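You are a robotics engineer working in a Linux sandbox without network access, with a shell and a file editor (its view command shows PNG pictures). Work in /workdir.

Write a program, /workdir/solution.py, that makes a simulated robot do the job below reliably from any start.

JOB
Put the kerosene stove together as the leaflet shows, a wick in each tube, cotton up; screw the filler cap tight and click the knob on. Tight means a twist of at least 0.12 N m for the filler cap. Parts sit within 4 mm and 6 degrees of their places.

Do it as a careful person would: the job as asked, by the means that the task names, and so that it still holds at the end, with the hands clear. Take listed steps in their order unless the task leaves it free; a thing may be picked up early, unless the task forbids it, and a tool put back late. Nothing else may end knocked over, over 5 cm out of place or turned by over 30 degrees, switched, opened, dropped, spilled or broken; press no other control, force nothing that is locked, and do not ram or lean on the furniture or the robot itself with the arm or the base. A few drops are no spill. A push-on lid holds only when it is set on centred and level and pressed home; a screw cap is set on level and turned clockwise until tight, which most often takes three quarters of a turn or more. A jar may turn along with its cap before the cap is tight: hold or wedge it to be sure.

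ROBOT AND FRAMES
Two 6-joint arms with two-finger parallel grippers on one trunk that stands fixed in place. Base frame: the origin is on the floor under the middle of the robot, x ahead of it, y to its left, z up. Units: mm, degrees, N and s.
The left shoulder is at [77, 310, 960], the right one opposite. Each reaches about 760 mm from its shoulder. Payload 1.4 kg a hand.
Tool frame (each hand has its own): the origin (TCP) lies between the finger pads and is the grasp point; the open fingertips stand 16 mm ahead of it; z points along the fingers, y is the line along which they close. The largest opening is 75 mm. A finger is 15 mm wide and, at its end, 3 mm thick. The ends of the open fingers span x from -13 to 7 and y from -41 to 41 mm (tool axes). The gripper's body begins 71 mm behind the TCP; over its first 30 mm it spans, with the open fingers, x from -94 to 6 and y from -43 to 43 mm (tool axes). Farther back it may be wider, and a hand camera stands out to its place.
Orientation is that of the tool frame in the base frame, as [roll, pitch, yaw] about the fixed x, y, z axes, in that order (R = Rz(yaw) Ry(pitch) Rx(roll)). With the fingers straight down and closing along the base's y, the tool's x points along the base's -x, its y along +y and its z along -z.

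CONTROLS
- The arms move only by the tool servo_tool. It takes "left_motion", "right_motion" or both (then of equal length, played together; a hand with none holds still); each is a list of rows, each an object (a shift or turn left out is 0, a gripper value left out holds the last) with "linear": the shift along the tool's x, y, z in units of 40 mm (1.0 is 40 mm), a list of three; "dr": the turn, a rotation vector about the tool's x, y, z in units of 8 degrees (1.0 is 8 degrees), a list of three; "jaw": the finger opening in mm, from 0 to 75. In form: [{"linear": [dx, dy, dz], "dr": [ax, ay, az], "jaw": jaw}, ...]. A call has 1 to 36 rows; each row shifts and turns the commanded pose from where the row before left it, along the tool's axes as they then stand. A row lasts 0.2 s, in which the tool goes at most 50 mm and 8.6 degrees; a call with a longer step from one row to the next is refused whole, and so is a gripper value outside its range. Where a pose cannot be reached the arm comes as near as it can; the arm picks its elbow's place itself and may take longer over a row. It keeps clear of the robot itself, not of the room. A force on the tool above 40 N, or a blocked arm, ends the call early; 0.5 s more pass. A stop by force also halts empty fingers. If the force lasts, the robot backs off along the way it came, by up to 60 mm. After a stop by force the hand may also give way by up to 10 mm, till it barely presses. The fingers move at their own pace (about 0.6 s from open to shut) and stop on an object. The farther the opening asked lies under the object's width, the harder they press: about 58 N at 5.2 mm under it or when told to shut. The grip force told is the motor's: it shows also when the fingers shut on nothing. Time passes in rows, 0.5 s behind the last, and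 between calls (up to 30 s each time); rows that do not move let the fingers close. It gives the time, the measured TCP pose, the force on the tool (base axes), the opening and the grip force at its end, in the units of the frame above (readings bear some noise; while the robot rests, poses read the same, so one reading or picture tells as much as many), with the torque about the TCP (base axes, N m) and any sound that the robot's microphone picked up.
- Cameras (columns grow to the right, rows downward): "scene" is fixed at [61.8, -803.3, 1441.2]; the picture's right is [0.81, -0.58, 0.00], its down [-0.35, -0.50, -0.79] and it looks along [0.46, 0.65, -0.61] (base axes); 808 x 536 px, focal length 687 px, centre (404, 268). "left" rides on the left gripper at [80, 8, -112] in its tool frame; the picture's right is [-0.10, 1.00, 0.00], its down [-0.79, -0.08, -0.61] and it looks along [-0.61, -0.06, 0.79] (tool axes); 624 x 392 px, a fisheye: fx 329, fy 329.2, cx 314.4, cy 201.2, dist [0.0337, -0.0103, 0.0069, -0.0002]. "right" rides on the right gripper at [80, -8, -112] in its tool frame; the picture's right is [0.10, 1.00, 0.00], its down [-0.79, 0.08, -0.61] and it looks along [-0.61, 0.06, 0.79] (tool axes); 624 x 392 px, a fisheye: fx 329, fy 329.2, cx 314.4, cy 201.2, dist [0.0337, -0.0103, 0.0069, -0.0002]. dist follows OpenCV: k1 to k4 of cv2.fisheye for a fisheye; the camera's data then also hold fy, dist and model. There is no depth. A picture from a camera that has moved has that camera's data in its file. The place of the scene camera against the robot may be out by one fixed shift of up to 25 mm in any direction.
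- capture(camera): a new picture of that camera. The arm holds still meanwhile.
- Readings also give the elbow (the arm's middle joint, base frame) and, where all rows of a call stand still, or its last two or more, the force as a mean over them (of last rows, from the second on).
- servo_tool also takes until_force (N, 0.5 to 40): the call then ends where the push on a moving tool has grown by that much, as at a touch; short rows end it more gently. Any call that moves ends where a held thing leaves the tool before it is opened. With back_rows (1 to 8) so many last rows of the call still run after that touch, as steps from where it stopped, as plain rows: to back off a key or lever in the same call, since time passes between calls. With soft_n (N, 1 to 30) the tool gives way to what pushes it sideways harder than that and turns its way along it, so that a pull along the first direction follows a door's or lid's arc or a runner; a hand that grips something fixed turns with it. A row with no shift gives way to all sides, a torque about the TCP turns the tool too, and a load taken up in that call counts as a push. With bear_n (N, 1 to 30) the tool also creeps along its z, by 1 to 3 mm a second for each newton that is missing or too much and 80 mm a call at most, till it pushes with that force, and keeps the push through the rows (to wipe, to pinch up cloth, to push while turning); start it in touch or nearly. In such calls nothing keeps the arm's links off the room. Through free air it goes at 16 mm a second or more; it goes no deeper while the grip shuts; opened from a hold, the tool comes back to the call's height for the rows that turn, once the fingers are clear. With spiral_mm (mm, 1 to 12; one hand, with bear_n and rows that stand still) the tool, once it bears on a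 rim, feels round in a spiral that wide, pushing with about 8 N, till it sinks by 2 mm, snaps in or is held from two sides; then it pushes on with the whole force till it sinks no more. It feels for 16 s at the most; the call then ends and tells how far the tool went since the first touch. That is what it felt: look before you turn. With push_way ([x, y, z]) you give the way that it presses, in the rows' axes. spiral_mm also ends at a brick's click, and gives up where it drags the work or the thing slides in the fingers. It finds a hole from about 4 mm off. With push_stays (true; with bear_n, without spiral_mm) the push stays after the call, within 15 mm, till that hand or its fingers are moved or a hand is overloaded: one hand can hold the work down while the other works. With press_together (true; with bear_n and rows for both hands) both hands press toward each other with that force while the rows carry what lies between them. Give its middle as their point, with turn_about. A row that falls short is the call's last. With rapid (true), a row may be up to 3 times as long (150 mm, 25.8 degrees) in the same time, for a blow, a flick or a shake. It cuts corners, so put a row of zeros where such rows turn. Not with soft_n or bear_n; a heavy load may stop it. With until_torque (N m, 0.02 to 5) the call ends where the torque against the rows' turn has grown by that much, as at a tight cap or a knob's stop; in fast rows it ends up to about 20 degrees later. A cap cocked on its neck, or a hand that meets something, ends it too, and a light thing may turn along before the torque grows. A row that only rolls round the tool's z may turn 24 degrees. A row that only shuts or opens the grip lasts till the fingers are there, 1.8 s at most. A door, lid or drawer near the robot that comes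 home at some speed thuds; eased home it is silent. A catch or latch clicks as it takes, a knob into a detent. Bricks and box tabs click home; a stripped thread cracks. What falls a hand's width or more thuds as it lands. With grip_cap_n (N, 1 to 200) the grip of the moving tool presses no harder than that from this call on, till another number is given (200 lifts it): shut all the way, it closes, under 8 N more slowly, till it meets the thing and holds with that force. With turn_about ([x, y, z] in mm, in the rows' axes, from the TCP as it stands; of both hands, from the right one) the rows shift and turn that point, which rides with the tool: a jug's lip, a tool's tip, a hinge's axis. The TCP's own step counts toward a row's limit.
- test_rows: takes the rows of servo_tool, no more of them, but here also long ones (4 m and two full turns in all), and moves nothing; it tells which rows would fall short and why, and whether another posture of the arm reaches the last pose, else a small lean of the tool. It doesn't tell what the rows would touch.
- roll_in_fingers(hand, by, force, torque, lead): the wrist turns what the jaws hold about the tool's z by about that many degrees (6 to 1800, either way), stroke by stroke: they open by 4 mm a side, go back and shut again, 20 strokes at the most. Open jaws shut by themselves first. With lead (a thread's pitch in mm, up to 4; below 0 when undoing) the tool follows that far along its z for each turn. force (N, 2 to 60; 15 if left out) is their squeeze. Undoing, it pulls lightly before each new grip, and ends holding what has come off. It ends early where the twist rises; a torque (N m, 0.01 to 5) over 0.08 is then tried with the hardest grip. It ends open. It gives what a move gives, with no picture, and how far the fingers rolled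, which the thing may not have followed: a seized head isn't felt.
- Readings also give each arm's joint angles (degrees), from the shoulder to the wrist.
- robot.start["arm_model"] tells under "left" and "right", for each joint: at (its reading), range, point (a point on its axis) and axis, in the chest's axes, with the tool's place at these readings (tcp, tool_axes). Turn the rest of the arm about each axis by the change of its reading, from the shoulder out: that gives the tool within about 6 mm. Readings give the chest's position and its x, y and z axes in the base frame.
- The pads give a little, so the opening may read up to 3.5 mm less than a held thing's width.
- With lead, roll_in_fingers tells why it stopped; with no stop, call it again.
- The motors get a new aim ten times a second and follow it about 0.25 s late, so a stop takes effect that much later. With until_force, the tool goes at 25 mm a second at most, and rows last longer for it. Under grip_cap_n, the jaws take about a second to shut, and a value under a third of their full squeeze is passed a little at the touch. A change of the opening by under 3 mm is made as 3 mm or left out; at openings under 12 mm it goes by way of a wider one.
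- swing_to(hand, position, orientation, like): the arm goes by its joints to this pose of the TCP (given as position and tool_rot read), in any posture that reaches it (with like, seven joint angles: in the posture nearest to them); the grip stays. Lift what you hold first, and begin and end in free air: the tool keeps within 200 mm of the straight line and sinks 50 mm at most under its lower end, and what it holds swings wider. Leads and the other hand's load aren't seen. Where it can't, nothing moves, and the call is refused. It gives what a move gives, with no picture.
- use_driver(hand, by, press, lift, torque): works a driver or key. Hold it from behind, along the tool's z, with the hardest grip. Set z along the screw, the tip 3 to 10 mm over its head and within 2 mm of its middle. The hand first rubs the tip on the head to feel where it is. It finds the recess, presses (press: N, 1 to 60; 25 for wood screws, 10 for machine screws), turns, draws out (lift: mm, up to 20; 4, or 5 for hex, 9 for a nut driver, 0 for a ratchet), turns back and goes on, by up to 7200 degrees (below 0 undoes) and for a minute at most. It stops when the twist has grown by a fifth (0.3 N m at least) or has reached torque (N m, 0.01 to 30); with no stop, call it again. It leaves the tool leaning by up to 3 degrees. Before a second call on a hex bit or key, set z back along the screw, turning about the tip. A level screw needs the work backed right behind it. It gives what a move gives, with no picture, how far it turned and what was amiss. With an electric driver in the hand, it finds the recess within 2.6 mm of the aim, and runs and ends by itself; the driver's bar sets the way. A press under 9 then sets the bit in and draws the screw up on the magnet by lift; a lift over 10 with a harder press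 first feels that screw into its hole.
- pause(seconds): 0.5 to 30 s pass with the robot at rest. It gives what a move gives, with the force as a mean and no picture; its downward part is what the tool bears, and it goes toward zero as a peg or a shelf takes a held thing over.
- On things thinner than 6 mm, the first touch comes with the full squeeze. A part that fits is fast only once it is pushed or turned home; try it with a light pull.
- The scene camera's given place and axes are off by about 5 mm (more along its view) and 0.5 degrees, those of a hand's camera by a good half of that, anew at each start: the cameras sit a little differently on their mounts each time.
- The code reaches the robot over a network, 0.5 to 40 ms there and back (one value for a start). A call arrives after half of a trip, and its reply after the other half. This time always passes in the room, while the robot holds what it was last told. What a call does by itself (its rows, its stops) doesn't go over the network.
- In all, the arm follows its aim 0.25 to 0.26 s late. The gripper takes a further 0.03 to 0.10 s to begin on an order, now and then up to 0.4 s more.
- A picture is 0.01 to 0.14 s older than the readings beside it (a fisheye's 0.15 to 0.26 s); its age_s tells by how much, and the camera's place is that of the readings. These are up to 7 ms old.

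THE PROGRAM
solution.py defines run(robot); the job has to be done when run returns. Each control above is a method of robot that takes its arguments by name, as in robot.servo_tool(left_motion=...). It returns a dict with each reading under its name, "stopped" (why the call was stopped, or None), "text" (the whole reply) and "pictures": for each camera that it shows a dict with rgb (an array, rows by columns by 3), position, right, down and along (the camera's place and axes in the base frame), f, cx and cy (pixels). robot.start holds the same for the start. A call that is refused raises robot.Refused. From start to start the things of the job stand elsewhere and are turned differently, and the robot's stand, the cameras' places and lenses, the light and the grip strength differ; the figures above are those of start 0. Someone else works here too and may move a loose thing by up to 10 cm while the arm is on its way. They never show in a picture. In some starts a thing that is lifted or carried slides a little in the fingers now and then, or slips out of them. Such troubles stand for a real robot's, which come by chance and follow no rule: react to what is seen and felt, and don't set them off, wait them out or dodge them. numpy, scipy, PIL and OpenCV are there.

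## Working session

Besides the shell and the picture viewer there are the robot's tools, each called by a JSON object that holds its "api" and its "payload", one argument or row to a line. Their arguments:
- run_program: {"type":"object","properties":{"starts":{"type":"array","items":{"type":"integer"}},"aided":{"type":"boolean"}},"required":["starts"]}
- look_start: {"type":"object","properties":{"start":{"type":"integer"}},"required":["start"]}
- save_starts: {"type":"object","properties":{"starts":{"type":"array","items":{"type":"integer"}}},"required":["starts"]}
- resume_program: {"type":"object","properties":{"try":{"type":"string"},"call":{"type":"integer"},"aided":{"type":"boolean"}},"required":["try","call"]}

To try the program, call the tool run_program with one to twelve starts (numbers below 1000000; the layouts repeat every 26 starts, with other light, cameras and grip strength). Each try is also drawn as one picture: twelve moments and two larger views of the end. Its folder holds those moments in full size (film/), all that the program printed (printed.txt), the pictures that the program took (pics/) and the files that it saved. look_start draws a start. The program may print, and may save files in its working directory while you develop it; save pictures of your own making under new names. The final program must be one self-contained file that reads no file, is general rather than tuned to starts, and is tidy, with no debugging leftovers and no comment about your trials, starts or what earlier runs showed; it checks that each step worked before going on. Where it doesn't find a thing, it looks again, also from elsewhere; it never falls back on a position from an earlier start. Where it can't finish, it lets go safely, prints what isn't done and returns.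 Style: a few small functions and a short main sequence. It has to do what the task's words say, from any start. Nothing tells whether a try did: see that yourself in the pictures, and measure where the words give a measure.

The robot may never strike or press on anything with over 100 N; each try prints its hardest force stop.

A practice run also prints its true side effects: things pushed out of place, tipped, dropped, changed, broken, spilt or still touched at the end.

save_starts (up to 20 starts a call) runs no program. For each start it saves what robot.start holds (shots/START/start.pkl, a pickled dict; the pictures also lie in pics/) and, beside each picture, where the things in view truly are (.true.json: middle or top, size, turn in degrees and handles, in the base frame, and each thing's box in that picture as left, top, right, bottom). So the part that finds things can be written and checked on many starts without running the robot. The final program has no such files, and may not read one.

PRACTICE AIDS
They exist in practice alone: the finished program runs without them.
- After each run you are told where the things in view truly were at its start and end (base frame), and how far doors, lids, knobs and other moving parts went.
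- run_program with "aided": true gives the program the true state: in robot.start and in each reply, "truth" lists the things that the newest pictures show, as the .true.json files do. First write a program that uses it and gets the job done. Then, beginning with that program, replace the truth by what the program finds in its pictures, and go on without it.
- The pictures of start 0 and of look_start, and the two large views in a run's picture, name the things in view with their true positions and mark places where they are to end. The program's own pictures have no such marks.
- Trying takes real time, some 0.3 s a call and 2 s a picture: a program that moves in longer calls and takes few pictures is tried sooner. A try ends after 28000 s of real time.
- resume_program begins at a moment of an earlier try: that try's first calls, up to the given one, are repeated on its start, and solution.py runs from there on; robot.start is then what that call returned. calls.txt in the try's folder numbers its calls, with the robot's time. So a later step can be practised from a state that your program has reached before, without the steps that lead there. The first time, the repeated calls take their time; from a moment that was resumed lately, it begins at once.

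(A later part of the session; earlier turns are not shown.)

```bash
cd /workdir && cat src/d_world.py src/e_arm.py src/e_parts.py
```

```text
# ---------------------------------------------------------------- what is known of the room

class Thing:
    """A rigid body, posed in the frame of whatever carries it. While it is not found, its pose is None.

    The arms keep farther from it by its berth."""

    def __init__(self, world, shape, pose=None, carrier=None, spreads=np.zeros(6), berth=0):
        self.world, self.shape, self.pose, self.carrier, self.berth = world, shape, pose, carrier, berth
        self.slot = world.reserve(spreads)
        world.things.append(self)

    def place(self, change=None):
        """Its pose in the world, were the world's state changed so."""
        pose = self.pose if change is None else self.pose @ twist(change[self.slot])
        return self.carrier.place(change) @ pose if self.carrier else pose

    def gain(self):
        """How it moves in the world as the state changes."""
        rows = self.carrier.gain() if self.carrier else np.zeros((6, len(self.world.state)))
        rows[:, self.slot] += adjoint(self.place())
        return rows

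    def doubt(self, other):
        """Spreads of its pose against another thing or an arm, in that one's axes."""
        rows = adjoint(inv(other.place())) @ (self.gain() - other.gain())
        return np.sqrt(abs(np.diag(rows @ self.world.cov @ rows.T)))

    def middle(self):
        return apply(self.place(), self.shape.middle)[0]

    def put(self, pose, spreads=0, carrier=None):
        """Forgets what was known of the thing and sets it down anew."""
        self.pose, self.carrier = pose, carrier
        self.world.cov[self.slot], self.world.cov[:, self.slot] = 0, 0
        if pose is not None:
            self.loosen(spreads)

    def loosen(self, spreads):
        """Allows for a shift and turn in the carrier's axes, about the pads that hold it or its middle."""
        pivot = PAD * Z if isinstance(self.carrier, Arm) else apply(self.pose, self.shape.middle)[0]
        root = adjoint(inv(self.pose) @ frame(pivot)) * spreads
        self.world.cov[self.slot, self.slot] += root @ root.T


class World:
    """A Kalman filter over the poses of all things, the robot's stand and the errors of its arms."""

    def __init__(self):
        self.state, self.cov = np.zeros(0), np.zeros((0, 0))
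        self.things, self.parts, self.arms, self.mover, self.clicked = [], [], [], None, False
        self.rng = np.random.default_rng(0)
        self.stand, self.stove = Thing(self, STAND, berth=12), Thing(self, STOVE)
        self.board, self.table = (Thing(self, shape, frame(), berth=-2) for shape in (BOARD, TABLE))
        self.rack, self.leaflet = Thing(self, RACK, frame()), Thing(self, LEAFLET, frame())
        self.landmarks = [self.stove, self.board, self.rack]

    def reserve(self, spreads):
        n, k = len(self.state), len(spreads)
        self.state, self.cov = np.pad(self.state, (0, k)), np.pad(self.cov, (0, k))
        self.cov[n:, n:] = np.diag(np.square(spreads))
        return slice(n, n + k)

    def found(self, skip=()):
        return [thing for thing in self.things if thing.pose is not None and thing not in skip]

    def moving(self):
        return [thing for arm in self.arms for thing in arm.body]

    def view(self, camera, change=None):
        """Poses in the camera's frame, were the state changed so."""
        to_camera = inv(camera.place(change))
        return {thing: to_camera @ thing.place(change) for thing in self.found((camera,))}

    def match(self, picture, things, search=True):
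        """Fits the things' outlines to the picture. Gives the fitted contour; nothing is learnt yet."""
        eye = picture.camera.gain()
        rows = np.concatenate([adjoint(inv(thing.place())) @ (thing.gain() - eye) for thing in things])
        sizes, ways = np.linalg.eigh(rows @ self.cov @ rows.T)
        gain = self.cov @ rows.T @ (ways[:, sizes > 1e-6] / np.sqrt(sizes[sizes > 1e-6]))
        moves, x = (rows @ gain).reshape(len(things), 6, -1), np.zeros(gain.shape[1])
        for reach in (None, 7, 4, 2)[not search:]:
            contour = Contour(picture, self.view(picture.camera, gain @ x), things, 3 if reach else 4)
            shift = moves[contour.owner].transpose(0, 2, 1) @ contour.shift
            if reach:
                x, cov = contour.refine(shift, x, reach)
            else:
                x = contour.search(shift, x, self.rng)
        contour.change, contour.learnt = gain @ x, gain @ (np.eye(len(x)) - cov) @ gain.T
        contour.quality, contour.surprise = contour.found.sum() / (np.where(contour.clear, 1, .7).sum() + 3), x @ x
        return contour

    def learn(self, contour):
        self.state, self.cov = self.state + contour.change, self.cov - contour.learnt
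        for thing in self.found():
            thing.pose = thing.pose @ twist(self.state[thing.slot])
            self.state[thing.slot] = 0

    def see(self, pictures, things, jolt=None):
        """Learns where the things are, and gives how well each picture shows them.

        Three guesses compete: the things are just where they were thought to be, or near there, or the first
        has been jolted by such spreads. The last is believed only on good evidence."""
        before, outcomes = (self.state, self.cov, [thing.pose for thing in self.things]), []
        for doubt, search, spreads in ((.02, False, 0), (0, True, 0), (.12, True, jolt))[:2 + (jolt is not None)]:
            self.recall(*before)
            things[0].loosen(spreads)
            contours = []
            for picture in pictures:
                contours.append(self.match(picture, things, search))
                if contours[-1].quality > (.35 if len(contours[-1].found) < 150 else .25):
                    self.learn(contours[-1])
            worth = np.mean([contour.quality - .01 * contour.surprise for contour in contours]) - doubt
            outcomes.append((worth, contours, (self.state, self.cov, [thing.pose for thing in self.things])))
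        _, contours, after = max(outcomes, key=lambda outcome: outcome[0])
        self.recall(*after)
        return [contour.quality for contour in contours]

    def recall(self, state, cov, poses):
        self.state, self.cov = state.copy(), cov.copy()
        for thing, pose in zip(self.things, poses):
            thing.pose = pose

    def clearance(self, points, radii=0, skip=(), easy=()):
        """The least gap, up to FAR, round each set of bunches of balls. Easy things may be passed closely."""
        gaps, radii = np.full(len(points), FAR), np.broadcast_to(radii, points.shape[1])
        reach = norm(points - points[:, :, :1], axis=3).max(2)
        for thing in self.found(skip):
            away = norm(points[:, :, 0] - thing.middle(), axis=2) - thing.shape.radius - thing.berth
            i, j = np.nonzero(away - reach - radii < gaps[:, None])
            scale, margin = (4, thing.berth + 2) if thing in easy else (1, thing.berth)
            for count in (1, BUNCH):
                own = apply(inv(thing.place()), points[i, j, :count].reshape(-1, 3))
                gap = thing.shape.distance(own).reshape(-1, count).min(1) - radii[j] - margin
                np.minimum.at(gaps, i, gap * scale)
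                i, j = np.array([i, j])[:, (gap - reach[i, j]) * scale < gaps[i]]
        return gaps


# ---------------------------------------------------------------- arms

LINKS = ((0, 0, 0), (20, 0, 0), (0, 0, 264), (245, 0, 60), (74, 0, 0), (0, 0, 0))
AXES = np.array([Z, Y, Y, Y, Z, X])
FLANGE = frame((166.4, 0, -44), 90 * Y)
LIMITS = np.array([(-140, -88, -66, -88, -88, -118), (140, 118, 85, 88, 88, 118)])
LEVERS = np.array([7, 7, 6, 4, 3, 2])  # mm that the hand moves for a degree of each joint
STIFFNESS = np.array([80, 80, 80, 10, 10, 10]) * 1000 * RAD  # N mm a degree
FRICTION = .28  # degrees by which a joint trails its command
SAG = np.array([[8], [1.5]])  # the most that a command is shifted and turned to make up for a miss
SHAKE = FRICTION * np.array([2, -2, 1.7, -1.7, 1.4, -1.4, 1, -1, .6, -.6, 0])
PARKED = 35, -15, 5, 82, 0, 0
WAVES = 30
PAD = 7  # the pads' middle lies this far ahead of the TCP
OPEN, SHUT = 75, .3
FAR = 50.
FINGER_SKIN = bunches(np.r_[FINGERS[1].skin(9), [p for p in FINGERS[1].skin(4) if p[2] > -8]]).reshape(-1, 3)


class Arm:
    """One arm with its gripper and camera. Its joints' errors are learnt from the pictures."""

    def __init__(self, robot, world, side):
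        self.robot, self.world, self.side = robot, world, side
        model = robot.start['arm_model'][side]['point']
        self.root = frame(np.add(robot.start['chest position'], (*model[0][:2], model[1][2])))
        self.waves, self.phases = world.rng.normal(0, 1 / 55, (6, WAVES)), world.rng.uniform(0, 7, WAVES)
        self.slot = world.reserve(np.tile(np.r_[.15, 1.3, np.full(WAVES, .7 * np.sqrt(2 / WAVES))], 6))
        self.camera = Thing(world, CAMERA, None, self, (1.5, 1.5, 3, .2, .2, .2))
        self.fingers = [Thing(world, FINGERS[k], None, self) for k in (1, -1)]
        self.limbs = [Thing(world, shape, None, world.stand) for shape in LIMBS]
        self.body = [self.camera, *self.fingers, *self.limbs, Thing(world, HAND, frame(), self)]
        for thing in self.body:
            thing.berth = 15
        self.read(robot.start)
        self.order, self.jaw, self.load, self.sag = self.reading, OPEN, None, np.zeros((2, 3))
        data = robot.start['pictures'][side]
        mount = frame(data['position'])
        mount[:3, :3] = np.c_[data['right'], data['down'], data['along']]
        self.camera.pose = twist(untwist(inv(self.reading) @ mount))
        self.skin = bunches(np.r_[HAND.skin(12), apply(self.camera.pose, CAMERA.skin(10))])
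        world.mover = self

    def other(self):
        return self.world.arms[self is self.world.arms[0]]

    def read(self, reply):
        turn = Rotation.from_euler('xyz', reply[self.side + '_tool_rot'], degrees=True)
        self.reading = frame(reply[self.side + '_position'], turn.as_rotvec(degrees=True))
        self.reply, self.width, self.joints = reply, reply[self.side + '_gripper_width'], self.solve(self.reading)
        self.fingers[0].pose, self.fingers[1].pose = frame(np.outer((.5, -.5), self.width * Y))
        for limb, joint, slant in zip(self.limbs, self.chain(self.joints)[1:], (0, np.arctan2(245, 60) / RAD, 90, 0)):
            limb.pose = joint @ spin(Y, slant)

    def chain(self, joints):
        """Frames of the six joints and of the tool, in the robot's frame."""
        frames = [self.root]
        for link, axis, angle in zip(LINKS, AXES, np.moveaxis(joints, -1, 0)):
            frames.append(frames[-1] @ frame(link, np.multiply.outer(angle, axis)))
        return np.array(np.broadcast_arrays(*frames[1:], frames[-1] @ FLANGE))

    def solve(self, pose):
        """Joint angles for poses in the robot's frame; out of reach, the elbow comes out straight."""
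        wrist = inv(self.root) @ pose @ inv(FLANGE)
        x, y, z = np.moveaxis(wrist[..., :3, 3], -1, 0)
        swing = np.arctan2(y, x) / RAD
        m = spin(Z, -swing) @ wrist
        dip = np.arctan2(-m[..., 2, 0], m[..., 0, 0])
        out, up = np.hypot(x, y) - 74 * np.cos(dip) - 20, z + 74 * np.sin(dip)
        upper, fore = 264, np.hypot(245, 60)
        bend = np.arccos(np.clip((out ** 2 + up ** 2 - upper ** 2 - fore ** 2) / (2 * upper * fore), -1, 1))
        lift = np.arctan2(out, up) - np.arctan2(fore * np.sin(bend), upper + fore * np.cos(bend))
        elbow = bend - np.arctan2(245, 60)
        return np.stack([swing * RAD, lift, elbow, dip - lift - elbow, np.arcsin(np.clip(m[..., 1, 0], -1, 1)),
                         np.arctan2(-m[..., 1, 2], m[..., 1, 1])], -1) / RAD

    def error_terms(self, joints):
        """Each joint's error is a passing part, a fixed one and smooth waves over the posture."""
        waves = np.cos(joints @ self.waves + self.phases)
        return np.concatenate([np.ones(waves.shape[:-1] + (2,)), waves], -1)

    def error(self, joints, change=None):
        weights = self.world.state[self.slot] + (0 if change is None else change[self.slot])
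        return self.error_terms(joints) @ weights.reshape(6, -1).T

    def frames(self, joints, change=None):
        """Where the joints and the tool truly are in the world at these readings."""
        return self.world.stand.place(change) @ self.chain(joints + self.error(joints, change))

    def place(self, change=None):
        return self.frames(self.joints, change)[-1]

    def gain(self):
        rows = self.world.stand.gain()
        moves = np.array([adjoint(f)[:, 3:] @ axis for f, axis in zip(self.frames(self.joints), AXES)])
        rows[:, self.slot] = np.kron(moves.T, self.error_terms(self.joints))
        return rows

    def joints_for(self, pose):
        """The joint readings at which the tool truly has these poses in the world."""
        true = self.solve(inv(self.world.stand.pose) @ pose)
        return true - self.error(true - self.error(true))

    def slack(self, joints):
        return np.minimum(joints - LIMITS[0], LIMITS[1] - joints).min(-1)

    def clearance(self, joints, jaw, load=None, skip=(), easy=()):
        """The least gap around the arm, its hand and the bunched points of a load, at each posture."""
        frames = self.frames(joints)
        links = [frames[k, :, :3, 3] * (1 - t) + frames[k + 1, :, :3, 3] * t
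                 for k, count in ((2, BUNCH - 5), (3, 4)) for t in np.linspace(0, 1, count)]
        points = [np.stack(links, 1), apply(frames[4], 65 * Z[None]), apply(frames[-1], self.skin.reshape(-1, 3))]
        points += [apply(frames[-1] @ frame(np.multiply.outer(jaw / 2, side * Y)), FINGER_SKIN * (1, side, 1))
                   for side in (1, -1)]
        points += [] if load is None else [apply(frames[-1], load.reshape(-1, 3))]
        points = np.concatenate(points, 1).reshape(len(joints), -1, BUNCH, 3)
        radii = np.r_[42, [1] * len(self.skin), [0] * (points.shape[1] - len(self.skin) - 1)]
        return self.world.clearance(points, radii, [*self.body, self.load, *skip], easy)

    def bend(self, joints, push=0):
        """How far the command must lead the soft joints to bear the load and to press straight down."""
        frames = self.chain(joints)
        axes, origins = np.einsum('j...ik,jk->...ji', frames[:-1, ..., :3, :3], AXES), frames[:-1, ..., :3, 3]
        forces = [(PAD * Z, -push)]
        if self.load:
            forces.append((apply(self.load.pose, self.load.shape.middle)[0], self.load.weight))
        return sum((np.cross(apply(frames[-1], at[None]) - np.moveaxis(origins, 0, -2), Z) * axes).sum(-1)
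                   * np.asarray(force)[..., None] for at, force in forces) / STIFFNESS

    def send(self, joints, rest=2, **options):
        """Commands postures, one a row."""
        poses = self.chain(np.reshape(joints, (-1, 6)))[-1]
        poses = [self.order, *poses @ twist((self.sag @ poses[:, :3, :3]).reshape(-1, 6))]
        steps = [untwist(inv(a) @ b) for a, b in zip(poses, poses[1:])]
        steps = [row for step in steps for row in split(step)] + [np.zeros(6)] * rest
        rows = [{'linear': (s[:3] / 40).tolist(), 'dr': (s[3:] / 8).tolist(), 'jaw': float(self.jaw)} for s in steps]
        for motion in batches(rows, 36):
            before = self.joints
            self.read(self.robot.servo_tool(**{self.side + '_motion': motion}, **options))
            self.drift(abs(self.joints - before))
            self.world.clicked |= any(sound in self.reply['text'] for sound in ('snap', 'click'))
            if self.reply['stopped'] or 'short by' in self.reply['text']:
                lead = 0 if self.reply['stopped'] else self.bend(self.joints)
                self.order, self.sag = self.chain(self.joints + lead)[-1], 0 * self.sag
                raise Trouble(f'the {self.side} arm was stopped: {self.reply["stopped"] or "out of reach"}')
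        self.order = poses[-1]

    def drift(self, travel):
        """Lets the passing part of each joint's error fade and be renewed as the joints move."""
        world, k = self.world, np.arange(self.slot.start, self.slot.stop, WAVES + 2)
        keep = np.exp(-.03 - travel / 3 - travel.sum() / 100)
        world.state[k] *= keep
        world.cov[k] *= keep[:, None]
        world.cov[:, k] *= keep
        world.cov[k, k] += .15 ** 2 * (1 - keep ** 2)

    def route(self, goal):
        """A chain of postures to the goal that keeps clear of everything, by two random trees that meet.

        The margin is wide at first, and narrows as the search goes on."""
        ends, rng = np.array([self.joints, goal]), self.world.rng
        load = self.load and bunches(apply(self.load.pose, self.load.shape.skin(8)))
        room = self.clearance(ends, self.jaw, load) - 1.5

        def clear(a, b):
            joints = np.linspace(a, b, int(norm((b - a) * LEVERS) / 12) + 2)
            need = np.minimum(margin, (room + .05 * norm((joints[:, None] - ends) * LEVERS, axis=2)).min(1))
            return all((self.clearance(joints[k], self.jaw, load) >= need[k]).all()
                       for k in (np.s_[::-5], np.s_[:]))
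        trees = [[ends[0]]], [[ends[1]]]
        for k in range(2000):
            own, other, margin = trees[k % 2], trees[1 - k % 2], max(18, 32 - k / 10)
            branch, size = own[rng.integers(len(own))], rng.uniform(.3, 1) * min(120 + 3 * k, 200)
            if k:
                pose = self.chain(branch[-1] + (other[0][0] - branch[-1]) * rng.uniform(0, .8) ** 3)[-1]
                node = self.solve(frame(rng.normal((-.2, 0, .8), .2 + min(k, 80) / 200) * size) @ pose
                                  @ frame(turn=rng.normal(0, min(k, 80) / 1000, 3) * size))
                if self.slack(node) < 2 or not clear(branch[-1], node):
                    continue
                branch = branch + [node]
                own.append(branch)
            rest = min(other, key=lambda way: norm((way[-1] - branch[-1]) * LEVERS))
            if clear(branch[-1], rest[-1]):
                nodes = (branch + rest[::-1])[::1 - k % 2 * 2]
                for i in range(len(nodes)):
                    del nodes[i + 1:next((j for j in range(len(nodes) - 1, i + 1, -1) if clear(nodes[i], nodes[j])), 0)]
                return nodes
        raise Trouble(f'no clear way for the {self.side} arm')

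    def travel(self, pose):
        """Goes to a pose round everything that is known, easing at each corner of the way."""
        corners, joints, self.world.mover = self.route(self.joints_for(pose)), [], self
        for a, b in zip(corners, corners[1:]):
            ends = self.chain(np.linspace(a, b, 9))[-1]
            steps = np.abs([untwist(inv(p) @ q) for p, q in zip(ends, ends[1:])])
            n = int(12 * max(norm(steps[:, :3], axis=1).max() / (22 if self.load else 38),
                             norm(steps[:, 3:], axis=1).max() / 7)) + 1
            t = np.arange(1, n + 1)[:, None] / n
            joints += [*a + (b - a) * t * t * (3 - 2 * t)]
        self.sag = 0 * self.sag
        self.glide(np.array(joints))

    def glide(self, joints, push=0, **options):
        """Runs through postures, allowing for the joints' give and friction."""
        way = np.tanh(np.diff(joints, axis=0, prepend=[self.joints]) / .03)
        self.send(joints + self.bend(joints, push) + FRICTION * way, **options)

    def slide(self, pose, speed=10, **options):
        """Goes straight to a nearby pose."""
        step = untwist(inv(self.place()) @ pose)
        n = int(max(norm(step[:3]) / speed, norm(step[3:]) / 5)) + 1
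        self.glide(self.joints_for(self.place() @ twist(np.arange(1, n + 1)[:, None] / n * step)), **options)

    def settle(self, pose, within=.8):
        """Shakes the joints through their friction onto a pose that is already near."""
        goal = self.joints_for(pose)
        for k in range(4):
            if norm((self.place() - pose)[:3, 3] * (1, 1, .3)) < within:
                break
            miss = untwist(inv(self.reading) @ self.chain(goal)[-1]).reshape(2, 3) @ self.reading[:3, :3].T
            self.sag = np.clip(self.sag + .5 * (k > 0) * miss, -SAG, SAG)
            self.send(goal + self.bend(goal) + np.outer(SHAKE, np.sign(goal - self.joints)))

    def grip(self, jaw, force=200):
        self.jaw = jaw
        self.send([], rest=6, grip_cap_n=force)

    def pose_at(self, posture):
        """The tool's pose for a posture of the left arm, which the right one mirrors."""
        return self.frames(np.multiply(posture, (np.sign(self.root[1, 3]), 1, 1, 1, 1, 1)))[-1]

    def park(self):
        if norm((self.place() - self.pose_at(PARKED))[:3, 3]) > 40:
            self.travel(self.pose_at(PARKED))

    def look(self):
        return Picture(self.robot.capture(camera=self.side)['pictures'][self.side], self.camera)

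    def glance(self):
        """Takes a picture, and learns from it where the hand and the stove are."""
        world, picture = self.world, self.look()
        world.stove.loosen((.2, .2, 0, 0, 0, .1))
        world.see([picture], world.landmarks, (8, 8, 0, 0, 0, 4))
        return picture


def split(step):
    """A step as equal rows that are short enough for the servo."""
    n = int(max(norm(step[:3]) / 48, norm(step[3:]) / 8.3)) + 1
    ends = twist(np.arange(n + 1)[:, None] / n * step)
    return [untwist(inv(a) @ b) for a, b in zip(ends, ends[1:])]


# ---------------------------------------------------------------- parts

UPRIGHT = frame()
ROUND = spin(Z, np.arange(0, 360, 10))
HOVER = 40
PLAY = 10  # the fingers open this much wider than a part to leave it


def lying(shape):
    return frame((-shape.middle[2], 0, shape.rings[:, 2].max()), 90 * Y)


def flipped(shape):
    return frame(2 * shape.middle[2] * Z, 180 * X)


class Part(Thing):
    """A loose part: where it belongs, how it may lie about and how it is handled.

    Pads are the points (x, y, z, yaw, dislike) that it may be held at. Stages are the heights over
    its seat at which it is lined up; from the height of drop it is let go. If it stays higher than
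    snag, it has caught on something. Spins leave it as it is."""

    def __init__(self, world, name, shape, seat, pads, width, weight, stages, rests=(UPRIGHT,), spins=ROUND,
                 base=None, drop=0, snag=5, force=200):
        super().__init__(world, shape)
        world.parts.append(self)
        self.name, self.seat, self.base, self.rests, self.spins = name, frame(seat), base or world.stove, rests, spins
        self.weight, self.stages, self.drop, self.snag, self.force = weight, stages, drop, snag, force
        self.play, self.source, self.last = 16, None, None
        pads, leans = np.array(pads, float)[:, None], np.arange(-180, 180, 5)
        grips = spin(Z, pads[..., 3]) @ pointing(pads[..., :3], 0, leans)
        self.grips = (grips @ frame(np.outer((-PAD, -PAD - 3), Z))[:, None, None]).reshape(-1, 4, 4)
        self.dislike = grid((0, .5), pads[:, 0, 4], 0 * leans).sum(1)
        self.widths = np.full(len(self.grips), float(width))

    def allow_end_grips(self):
        ends = frame(self.shape.middle, np.outer((90, -90), X)) @ frame((-PAD - 3) * Z)
        self.grips, self.dislike = np.r_[self.grips, ends], np.r_[self.dislike, 1, 1]
        self.widths = np.r_[self.widths, [2 * self.shape.middle[2]] * 2]

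    def choose(self, k):
        """Settles on a grip."""
        self.grip, self.width = self.grips[k], self.widths[k]

    def lodged(self):
        """Whether it sits on the stove or in a cup, where it cannot be shoved about."""
        return bool(self.carrier) or norm(self.middle()[:2] - CUPS, axis=1).min() < 8

    def at_seat(self):
        off = inv(self.base.place() @ self.seat) @ self.place()
        shift = apply(off, self.shape.middle)[0] - self.shape.middle
        return norm(shift[:2]) < 4 and shift[2] < self.snag and tilt_of(off) < 6

    def caught(self):
        """Whether it may already hold on to the stove, which it would drag along if it were lifted."""
        return self.shape in (CAP, KNOB) and self.at_seat()

    def lose(self):
        self.last = self.place()
        self.put(None)

    def keep_way_up(self):
        """A sleeve looks the same from both ends. It is taken to lie as it last did, or as toppled off the board."""
        way = off_board(self.middle())[1] if self.last is None else self.last[:3, 2]
        if self.shape in (INNER, OUTER, SHIELD) and tilt_of(self.pose) > 45 and self.pose[:3, 2] @ way < 0:
            self.pose = self.pose @ flipped(self.shape)

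    def fits(self, opening):
        return max(SHUT, self.width - 3.5) < opening < self.width + 4


def stove_parts(world):
    """The parts in the leaflet's order."""
    cap = Part(world, 'filler cap', CAP, (*NECK, 90), [(0, 0, 12, 0, 0), (0, 0, 14, 0, 1.5), (-3, 0, 16, 0, 5)], 29, .3,
               (12,), (UPRIGHT, lying(CAP), flipped(CAP)), snag=8)
    knob = Part(world, 'knob', KNOB, (*PIN, 68), [(0, 0, z, 0, abs(z - 18) / 10) for z in (17, 21, 12)], 21.5, .1,
                (17,), (lying(KNOB), UPRIGHT, flipped(KNOB)))
    knob.allow_end_grips()
    pads = [(0, 0, 42, 0, 0), (5, 0, 40, 0, 4), (-5, 0, 40, 0, 4)]
    wicks = [Part(world, f'wick {k + 1}', WICK, (*TUBES[tube], PAN_FLOOR), pads, 9, 0, (32,), (lying(WICK),),
                  drop=10, force=25) for k, tube in enumerate((0, 7, 1, 6, 2, 5, 3, 4))]
    inner = Part(world, 'inner sleeve', INNER, PAN_FLOOR * Z, [(0, 0, z, 0, (76 - z) / 26) for z in (76, 68, 50)],
                 58, 1, (56, 32), (UPRIGHT, lying(INNER)))
    spreader = Part(world, 'flame spreader', SPREADER, 80 * Z, [(0, 0, 26, 0, 0)], 12.6, .3, (13,), base=inner)
    outer = Part(world, 'outer sleeve', OUTER, PAN_FLOOR * Z, [(0, 51.5, 86, 0, 0)], 2.7, 1.5, (114, 56, 32))
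    shield = Part(world, 'heat shield', SHIELD, PAN_FLOOR * Z, [(0, 68.5, 102, 0, 0)], 3.5, 2.5, (136, 40, 12))
    support = Part(world, 'pan support', SUPPORT, POST_SHOULDER * Z,
                   [(r, 0, 16, yaw, .3 * (r > 0)) for r in (-50, 50) for yaw in (30, 90)], 3.5, 3.3, (17,),
                   spins=ROUND[::12])
    return cap, knob, wicks, inner, spreader, outer, shield, support
```

```bash
cd /workdir && cat src/f_find.py src/g_plan.py
```

```text
# ---------------------------------------------------------------- finding things

CELL = 2
BALL = unit(np.random.default_rng(0).normal(size=(1000, 4)))[:, :3]
FIELD = np.arange(-300, 260, CELL), np.arange(-680, 620, CELL)


def off_board(spots):
    """How far spots lie outside the board's edge, and the way out."""
    faces = BOARD.blocks[1][0]
    faces = faces[abs(faces[:, 2]) < .5]
    gaps = spots[..., :2] @ faces[:, :2].T + faces[:, 3]
    return gaps.max(-1), faces[gaps.argmax(-1), :3]


def sightings(picture, shape, rests):
    """Where a shape may be, best first: (score, spot, rest), from round edges and patches of its paint."""
    world, found = picture.camera.world, []
    view = {thing: inv(picture.camera.place()) @ thing.place() for thing in world.found((world.board, world.table))}
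    coarse = grid(*[np.arange(1.5, n, 4) for n in picture.rgb.shape[:2]])[:, ::-1]
    free = np.isinf(cast(view, picture.rays(coarse))[0]).reshape(picture.rgb.shape[0] // 4, -1)
    free = cv2.resize(cv2.erode(np.float32(free), None), picture.rgb.shape[1::-1])
    own = np.max([likeness(picture.looks, paint) for paint in np.unique(shape.bands[:, 6]).astype(int)], 0)
    own = np.clip((own - np.max([likeness(picture.looks, paint) for paint in BACKGROUND], 0)) / 4, -.2, 1)
    layers = np.float32(np.dstack([picture.rgb, free, own]))
    radius, top = max(map(tuple, shape.rings[:, 2:]))
    u = np.arange(-(1.5 * radius // CELL), 1.5 * radius // CELL + 1) * CELL
    offset = np.add.outer(u, 1j * u)
    ring, disc = np.exp(-.5 * ((abs(offset) - radius) / CELL) ** 2), abs(offset) < radius
    ring, disc = ring / ring.sum() * np.exp(2j * np.angle(offset)), 1.4 * disc / disc.sum() - .9 / disc.size
    for rest, floor in product(rests, (0, TABLE_TOP)):
        cells = grid(*FIELD, [floor + (top if tilt_of(rest) < 45 else rest[2, 3] / (1 + (tilt_of(rest) > 135)))])
        cells = cells.reshape(len(FIELD[0]), -1, 3)
        pixels = picture.project(apply(inv(picture.camera.place()), cells))
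        flat = cv2.remap(layers, np.float32(pixels), None, cv2.INTER_LINEAR)
        seen = flat[..., 3] * picture.holds(pixels)
        along_x, along_y = np.gradient(flat[..., :3], axis=(0, 1))
        slope = along_x + 1j * along_y
        edge = seen * (slope ** 2).sum(2) / ((abs(slope) ** 2).sum(2) + 60)
        score = sum(cv2.filter2D(np.float32(image), -1, np.float32(kernel)) for image, kernel in
                    ((edge.real, ring.real), (edge.imag, ring.imag), (seen * flat[..., 4], disc)))
        outside = off_board(cells)[0]
        score *= (outside > 0) & (outside < 190) & (cells[..., 0] > TABLE_EDGE) if floor else (outside < radius)
        peaks = (score == cv2.dilate(score, np.ones((max(15, len(u) // 3 | 1),) * 2))) & (score > .2)
        found += [(value, spot * (1, 1, 0), rest) for value, spot in zip(score[peaks], cells[peaks])]
    return sorted(found, key=lambda lead: -lead[0])


def resting(shape, spot, rest):
    """Poses at a spot: on the board, on the table, or tipped over the board's edge."""
    outside, way = off_board(spot)
    reach = shape.rings[:, 2].max()
    poses = [raised(frame(spot) @ rest, z) for z, fits in ((0, outside < 6), (TABLE_TOP, outside > reach - 8)) if fits]
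    if -12 < outside < reach + 8 and tilt_of(rest) < 45:
        sine = -TABLE_TOP / max(reach + max(outside, 0) - 2, 22)
        foot = spot + (TABLE_TOP + reach * sine) * Z - way * sine * shape.middle[2]
        poses.append(frame(foot, np.cross(Z, way) * np.arcsin(sine) / RAD) @ rest)
    return poses


def patch(picture, thing, change=None):
    """The share of the thing that is in sight, and how well the picture has its paint there."""
    view = thing.world.view(picture.camera, change)
    pose = view.pop(thing)
    rays = unit(apply(pose, thing.shape.middle + thing.shape.radius * BALL))
    (depth, paint), (other, behind) = cast({thing: pose}, rays), cast(view, rays)
    pixels = picture.project(rays)
    shows, looks = (depth < other) & picture.holds(pixels), sample(picture.looks, pixels)
    rival = np.maximum(likeness(looks, behind), likeness(looks[:, None], np.arange(len(PAINTS))).max(1) - 4.5)
    gain = np.clip((likeness(looks, paint) - rival) / 4, -1, 1)
    return shows.sum() / (np.isfinite(depth).sum() + 1), gain[shows].sum() / (shows.sum() + 5)


def score(picture, part):
    """How well the part shows in the picture near its pose, how much outline speaks for it, and the fitted pose."""
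    contour = part.world.match(picture, [part])
    share, paint = patch(picture, part, contour.change)
    return (contour.quality + .3 * paint) * min(1, share / .6), (contour.found - .4).sum(), part.place(contour.change)


def unsure(part, pose, shift):
    """Spreads of a part that rests at about this pose."""
    tipped = 5 < tilt_of(pose) < 45
    return shift, shift, .5 + 2 * tipped, 5 * tipped, 5 * tipped, 10


def identify(picture, part, least):
    """Puts the part where the picture shows it best, or nowhere. Gives the score."""
    part.put(None)
    leads, fits = sightings(picture, part.shape, part.rests), []
    poses = [] if part.last is None else [part.last, part.base.place() @ part.seat]
    for rest in part.rests:
        yaws = range(0, 360, 30) if abs(tilt_of(rest) - 90) < 45 else range(0, 360 // len(part.spins), 20)
        spots = [spot for _, spot, own in leads if own is rest]
        spots = [spot for k, spot in enumerate(spots) if all(norm(spot - other) > 8 for other in spots[:k])]
        for spot, yaw in product(spots[:2 + (len(yaws) == 1)], yaws):
            poses += resting(part.shape, spot, spin(Z, yaw) @ rest)
    for pose in poses:
        part.put(pose, unsure(part, pose, 3 + min(part.shape.radius, 40) / 4))
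        value, proof, fit = score(picture, part)
        fits.append((value - .04 * (5 < tilt_of(pose) < 45), proof, fit))
    least = max([least] + [fit[0] - .08 for fit in fits])
    value, _, pose = max((fit for fit in fits if fit[0] > least), key=lambda fit: fit[1], default=(0, 0, None))
    part.put(pose, 0 if pose is None else unsure(part, pose, 2))
    return value


def turned_round(picture, part):
    """Whether a near picture shows the part end for end; if so, its pose is mended."""
    poses, proofs = (part.pose, part.pose @ flipped(part.shape)), []
    for pose in poses:
        part.put(pose, unsure(part, pose, 2))
        proofs.append(score(picture, part)[1])
    turned = bool(proofs[1] > proofs[0] + 3)
    part.put(poses[turned], unsure(part, poses[turned], 2))
    return turned


def view(world, points, distance, along=0 * Z):
    """A picture of some points from well above the board, by the arm that is better placed for it."""
    views = [(*vantage(arm, points, distance, 30, along, floor=165, skip=arm.other().body), arm) for arm in world.arms]
    cost, pose, arm = min(views, key=lambda option: option[0])
    if np.isinf(cost):
        raise Trouble('no place to look from')
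    arm.other().park()
    arm.jaw = OPEN
    arm.travel(pose)
    return arm.glance()


def confirm(world, part, leads, along):
    """Looks at the leads from nearer, the best first, until two views agree on where the part is."""
    for _, spot in sorted(leads, key=lambda lead: -lead[0])[:3]:
        value = identify(view(world, spot + part.shape.radius * BALL[:60] * (.8, .8, .3), 280, along), part, .5)
        if value and any(value + other > 1.25 and norm(at - part.middle()) < 18 for other, at in leads):
            return part.keep_way_up()
        part.put(None)


def survey(world, parts, spots, along):
    """Looks round each spot for the parts, then makes sure of each, looking along a given line."""
    leads = {part: [] for part in parts}
    for spot in spots:
        picture = view(world, spot + grid((-120, -40, 40, 120), (-100, 0, 100), (10,)), 380)
        for part in parts:
            value = identify(picture, part, .45)
            leads[part] += [(value, part.middle())] if value else []
        for part in parts:
            part.put(None)
    for part in parts:
        confirm(world, part, leads[part], along)


def find(world, parts):
    """Looks for the parts: first near where they last were, then all over the board and beside it."""
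    rounds = [[part.last[:3, 3] * (1, 1, 0)] for part in parts if part.last is not None] * 2
    rounds += [[(-80, y, 0) for y in (260, 20, -200, -420)], [(-40, y, 0) for y in (-520, -310, -100, 140, 380)]] * 2
    for k, spots in enumerate(rounds):
        parts = [part for part in parts if part.pose is None]
        if parts:
            survey(world, parts, spots, np.r_[polar(min(k, 1.5), 70 * k), 0])


def flanks(picture, poses):
    """How well a wick shows at each pose, by edges that no known thing accounts for, and by its darker tin end."""
    coarse = grid(*[np.arange(.5, n, 2) for n in picture.rgb.shape[:2]])[:, ::-1]
    paint = cast(picture.camera.world.view(picture.camera), picture.rays(coarse))[1]
    bare = np.float32(paint == PAINT['board']).reshape(picture.rgb.shape[0] // 2, -1)
    bare, light = cv2.resize(cv2.erode(bare, None), picture.rgb.shape[1::-1]), picture.hue[..., 2]
    down, right = np.gradient(cv2.GaussianBlur(light, (0, 0), .8))
    edge = bare * (right + 1j * down) ** 2 / (right ** 2 + down ** 2 + .025 ** 2)
    layers = np.float32(np.dstack([edge.real, edge.imag, .15 * (1 - bare), cv2.blur(light, (5, 5))]))
    axis = apply(inv(picture.camera.place()) @ poses, np.outer(np.linspace(3, 49, 8), Z))
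    pixels = picture.project(axis)
    across = unit(pixels[:, -1:] - pixels[:, :1])[..., ::-1] * (1, -1)
    step, (x, y) = 4.3 * picture.focal * across / norm(axis, axis=2, keepdims=True), np.moveaxis(across, 2, 0)
    match = np.stack([x * x - y * y, 2 * x * y, 1 + 0 * x], 2) * picture.holds(pixels)[..., None]
    sides = [(sample(layers, pixels + k * step)[..., :3] * match).sum(2) @ np.repeat((.16, .09), 4) for k in (1, -1)]
    contrast = sample(layers, pixels)[..., 3] @ np.repeat((-.25, .25), 4)
    return np.min(sides, 0) + .5 * np.max(sides, 0) + np.clip(contrast, -.2, .1)


def find_wick(world, wick):
    """Looks from three sides for a dropped wick: lying or standing on the board, or standing on a cup.

    One that was lost over the stove is felt for in its tube."""
    spot = wick.last[:3, 3] * (1, 1, 0)
    if norm(spot) < 60:
        return wick.put(world.stove.place() @ wick.seat, 1)
    spots = spot + grid(*[np.arange(-130, 130, 2.5)] * 2, [0])
    spots = spots[off_board(spots)[0] < 0]
    rims = spots[norm(spots[:, None, :2] - CUPS, axis=2).min(1) < 11] + 14 * Z
    rests = np.r_[[UPRIGHT], spin(Z, np.arange(0, 360, 15)) @ lying(WICK)]
    poses = np.r_[frame(rims), (frame(spots)[:, None] @ rests).reshape(-1, 4, 4)]
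    value = 0
    for angle in (-50, 0, 50):
        picture = view(world, spot + 90 * BALL[:60] * (1, 1, .2), 280, np.r_[polar(2, angle), 0])
        value += np.concatenate([flanks(picture, some) for some in batches(poses, 40000)]) / 3
    if value.max() > .45:
        wick.put(poses[value.argmax()], 1)


def stand_fits(picture):
    """Where the robot would stand if each green patch in the picture were the stove: (quality, pose)."""
    world, fits = picture.camera.world, []
    stand, leads = world.stand.pose, sightings(picture, STOVE, [UPRIGHT])
    world.stove.put(UPRIGHT, (1, 1, 0, 0, 0, .5))
    for _, spot, _ in leads[:6]:
        pose = frame(-spot) @ stand
        for _ in range(2):
            world.stand.put(pose, (15, 15, 5, .2, .2, 2))
            contour = world.match(picture, world.landmarks)
            pose = world.stand.place(contour.change)
        fits.append((contour.quality, pose))
    world.stand.put(stand)
    world.stove.put(None)
    return fits


def find_stove(world):
    """Calibrates the cameras on the fingers, and learns from the stove where the robot stands."""
    for swing in (-20, -35, -5):
        fits = []
        for arm in sorted(world.arms, key=lambda arm: -abs(arm.reading[1, 3])):
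            arm.travel(arm.pose_at((swing, -12, 2, 84, 0, 0)))
            picture = arm.look()
            world.see([picture], arm.fingers)
            fits += [(*fit, arm) for fit in stand_fits(picture) if fit[0] > .45]
        if fits:
            _, pose, arm = max(fits, key=lambda fit: fit[0])
            world.stand.put(pose, (8, 8, 3, .2, .2, 1))
            world.stove.put(UPRIGHT, (1, 1, 0, 0, 0, .5))
            return arm.glance(), arm.other().glance()
    raise Trouble('not found: stove')


# ---------------------------------------------------------------- choosing postures

ELBOW_ROOM = 190  # a part that lies farther from another is not in the way of a hand that takes it


def strain(arm, tools, rise, jaw, skip=(), easy=(), least=2):
    """How awkward it is to come straight down onto each of these tool poses; infinite if it can't be done."""
    joints = arm.joints_for(np.array([raised(tools, h) for h in np.linspace(0, rise, 4 if rise else 1)]))
    slack = arm.slack(joints).min(0)
    gap = np.where(slack > min(3, least + 1), FAR, least)
    for stage in joints:
        for k in batches(np.flatnonzero(gap > least), 100):
            gap[k] = np.minimum(gap[k], arm.clearance(stage[k], np.broadcast_to(jaw, len(gap))[k], None, skip, easy))
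    posture = (((joints[0] - (0, 20, 0, 45, 0, 0)) / 110) ** 2).sum(-1)
    return np.where(gap > least, 12 / np.maximum(slack, 1) + 12 / np.maximum(gap, 1) + posture, np.inf)


def vantage(arm, points, distance, slant, along=0 * Z, rise=0, floor=0, skip=()):
    """The cost and the tool pose of a clear view of the points: from about so far and so far off the vertical,
    and along a given line if it can be."""
    world, mount, rng = arm.world, arm.camera.pose, arm.world.rng
    yaw, lean, below, far = rng.uniform((-130, -15, 12, .9), (130, 60, 30, 1.45), (700, 4)).T
    sight = mount[:3, 3] + (far * distance)[:, None] * np.c_[-np.sin(below * RAD), 0 * below, np.cos(below * RAD)]
    tools = pointing(points.mean(0), yaw, lean) @ frame(-sight)
    cost = strain(arm, tools, rise, OPEN, skip, least=30) + ((lean + below - slant) / 20) ** 2 + 4 * far
    cost -= 4 * abs(unit((tools @ mount)[:, :3, 3] - points.mean(0)) @ along)
    cost[tools[:, 2, 3] < floor] = np.inf
    own, best = world.view(arm.camera), np.argsort(cost)[:30]
    for k in best[np.isfinite(cost[best])]:
        eye = inv(tools[k] @ mount)
        view = {thing: pose if thing in arm.body else eye @ arm.camera.place() @ pose
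                for thing, pose in own.items() if thing not in skip}
        seen = apply(eye, points)
        framed = abs(seen[:, :2]) < seen[:, 2:] * (1.1, .62)
        cost[k] += 8 * np.mean(~framed.all(1) | (cast(view, unit(seen))[0] < norm(seen, axis=1) - 3))
    k = best[cost[best].argmin()]
    return cost[k], tools[k]


def hidden(part, places):
    """Whether something other than the arms stands between the part and each of these places."""
    world, rays = part.world, places - part.middle()
    view = {thing: frame(-part.middle()) @ thing.place() for thing in world.found([part, *world.moving()])}
    return cast(view, unit(rays))[0] < norm(rays, axis=1)


def grip_costs(arm, part, pose, seated=False):
    """The cost of each of a part's grips under each of its spins, were it at this pose."""
    world, tools = arm.world, pose @ part.spins[:, None] @ part.grips
    lean, roll = np.arctan2(-tools[..., 2, 0], -tools[..., 2, 2]) / RAD, tools[..., 2, 1] / RAD
    cost, ok = np.full(lean.shape, np.inf), (abs(lean) < 66) & (abs(roll) < 25)
    jaw = np.broadcast_to(np.minimum(OPEN, part.widths + (PLAY if seated else part.play)), ok.shape)
    part.put(pose)
    cost[ok] = strain(arm, raised(tools[ok], part.drop * seated), part.stages[0] + 15 if seated else HOVER,
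                      jaw[ok], arm.other().body, (part, world.board, world.table))
    if not seated:
        cost[ok] += 30 * hidden(part, (tools[ok] @ arm.camera.pose)[:, :3, 3] - 15 * Z)
    return cost + ((lean - 10) / 30) ** 2 + (roll / 10) ** 2 + part.dislike


def seat_costs(arm, part, seats):
    """How awkward it is to bring the part, as it now sits in the hand, to each of these poses on its base."""
    tools = raised(part.base.place() @ seats @ inv(part.pose), part.drop)
    return strain(arm, tools, part.stages[0] + 15 - part.drop, part.width + PLAY, arm.other().body, least=-1)


def way_stations(world, part, rest, blocked):
    """Poses, chosen by chance, in which the part could rest on free patches of the board, away from a blocked part."""
    spots, turns = world.rng.normal((-140, -150, 0), (65, 150, 0), (300, 3)), world.rng.uniform(0, 360, (300, 1)) * Z
    apart = not blocked or norm(spots - blocked.middle(), axis=1) > ELBOW_ROOM
    poses = (frame(spots, turns) @ rest)[(off_board(spots)[0] < -part.shape.radius) & apart]
    skip = [part, world.board, world.table, *world.moving()]
    gaps = world.clearance(apply(poses[:, None], bunches(part.shape.skin(8))), 0, skip)
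    return [poses[k] for k in np.argsort(-gaps)[:5] if gaps[k] > 15]


def plan(world, part, blocked=None):
    """The next move of a part toward its seat: the arm, the part's poses at both ends, and whether it is the last.

    Where no grip serves at both ends, or where the part only has to make room for a blocked one,
    the way leads over other resting poses on the board."""
    start = part.place()
    for part.play in (16, 8):
        poses, options = [start, part.base.place() @ part.seat], []
        for patience in range(22, 100, 7):
            options += [[grip_costs(arm, part, pose, k == 1) for arm in world.arms]
                        for k, pose in enumerate(poses) if k >= len(options)]
            costs = np.min(options, 2)
            moves = (costs[:, None] + costs).reshape(len(poses), len(poses), -1)
            moves[1, 0] += np.inf if blocked else 0
            total, before = dijkstra(moves.min(2) + 6, indices=1, return_predecessors=True)
            if total[0] < patience:
                to = before[0]
                k, g = np.unravel_index(moves[0, to].argmin(), costs.shape[1:])
                part.choose(g)
                return world.arms[k], *(poses[i] @ part.spins[options[i][k][:, g].argmin()] for i in (0, to)), to == 1
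            for rest in part.rests[:2] if np.isfinite(costs[0]).any() else ():
                poses += way_stations(world, part, rest, blocked)
    part.put(start, 1)


def neighbour(world, part):
    """The loose part that lies nearest to this one, if any is near enough to be in the way."""
    away = {other: norm(other.middle() - part.middle()) for other in world.parts
            if other is not part and {other, other.base} <= {*world.found()} and not other.lodged()}
    return min((other for other in away if away[other] < ELBOW_ROOM),
               key=lambda other: away[other] - other.shape.radius, default=None)


def plan_strokes(world, part):
    """The arm and the angle for the longest easy clockwise strokes round a part."""
    pose = part.place()
    costs = np.array([grip_costs(arm, part, pose) for arm in world.arms])
    arcs = np.maximum.accumulate([np.roll(costs, steps, 1) for steps in range(13)])[2:]
    arcs += 40 / np.arange(2, 13)[:, None, None, None]
    steps, k, first, g = np.unravel_index(arcs.argmin(), arcs.shape)
    part.put(inv(part.base.place()) @ pose @ part.spins[first], (.5, .5, 2, 1, 1, 0), part.base)
    if np.isinf(arcs.min()):
        raise Trouble(f'no room to turn the {part.name}')
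    part.choose(g)
    return world.arms[k], 10 * (steps + 2)
```

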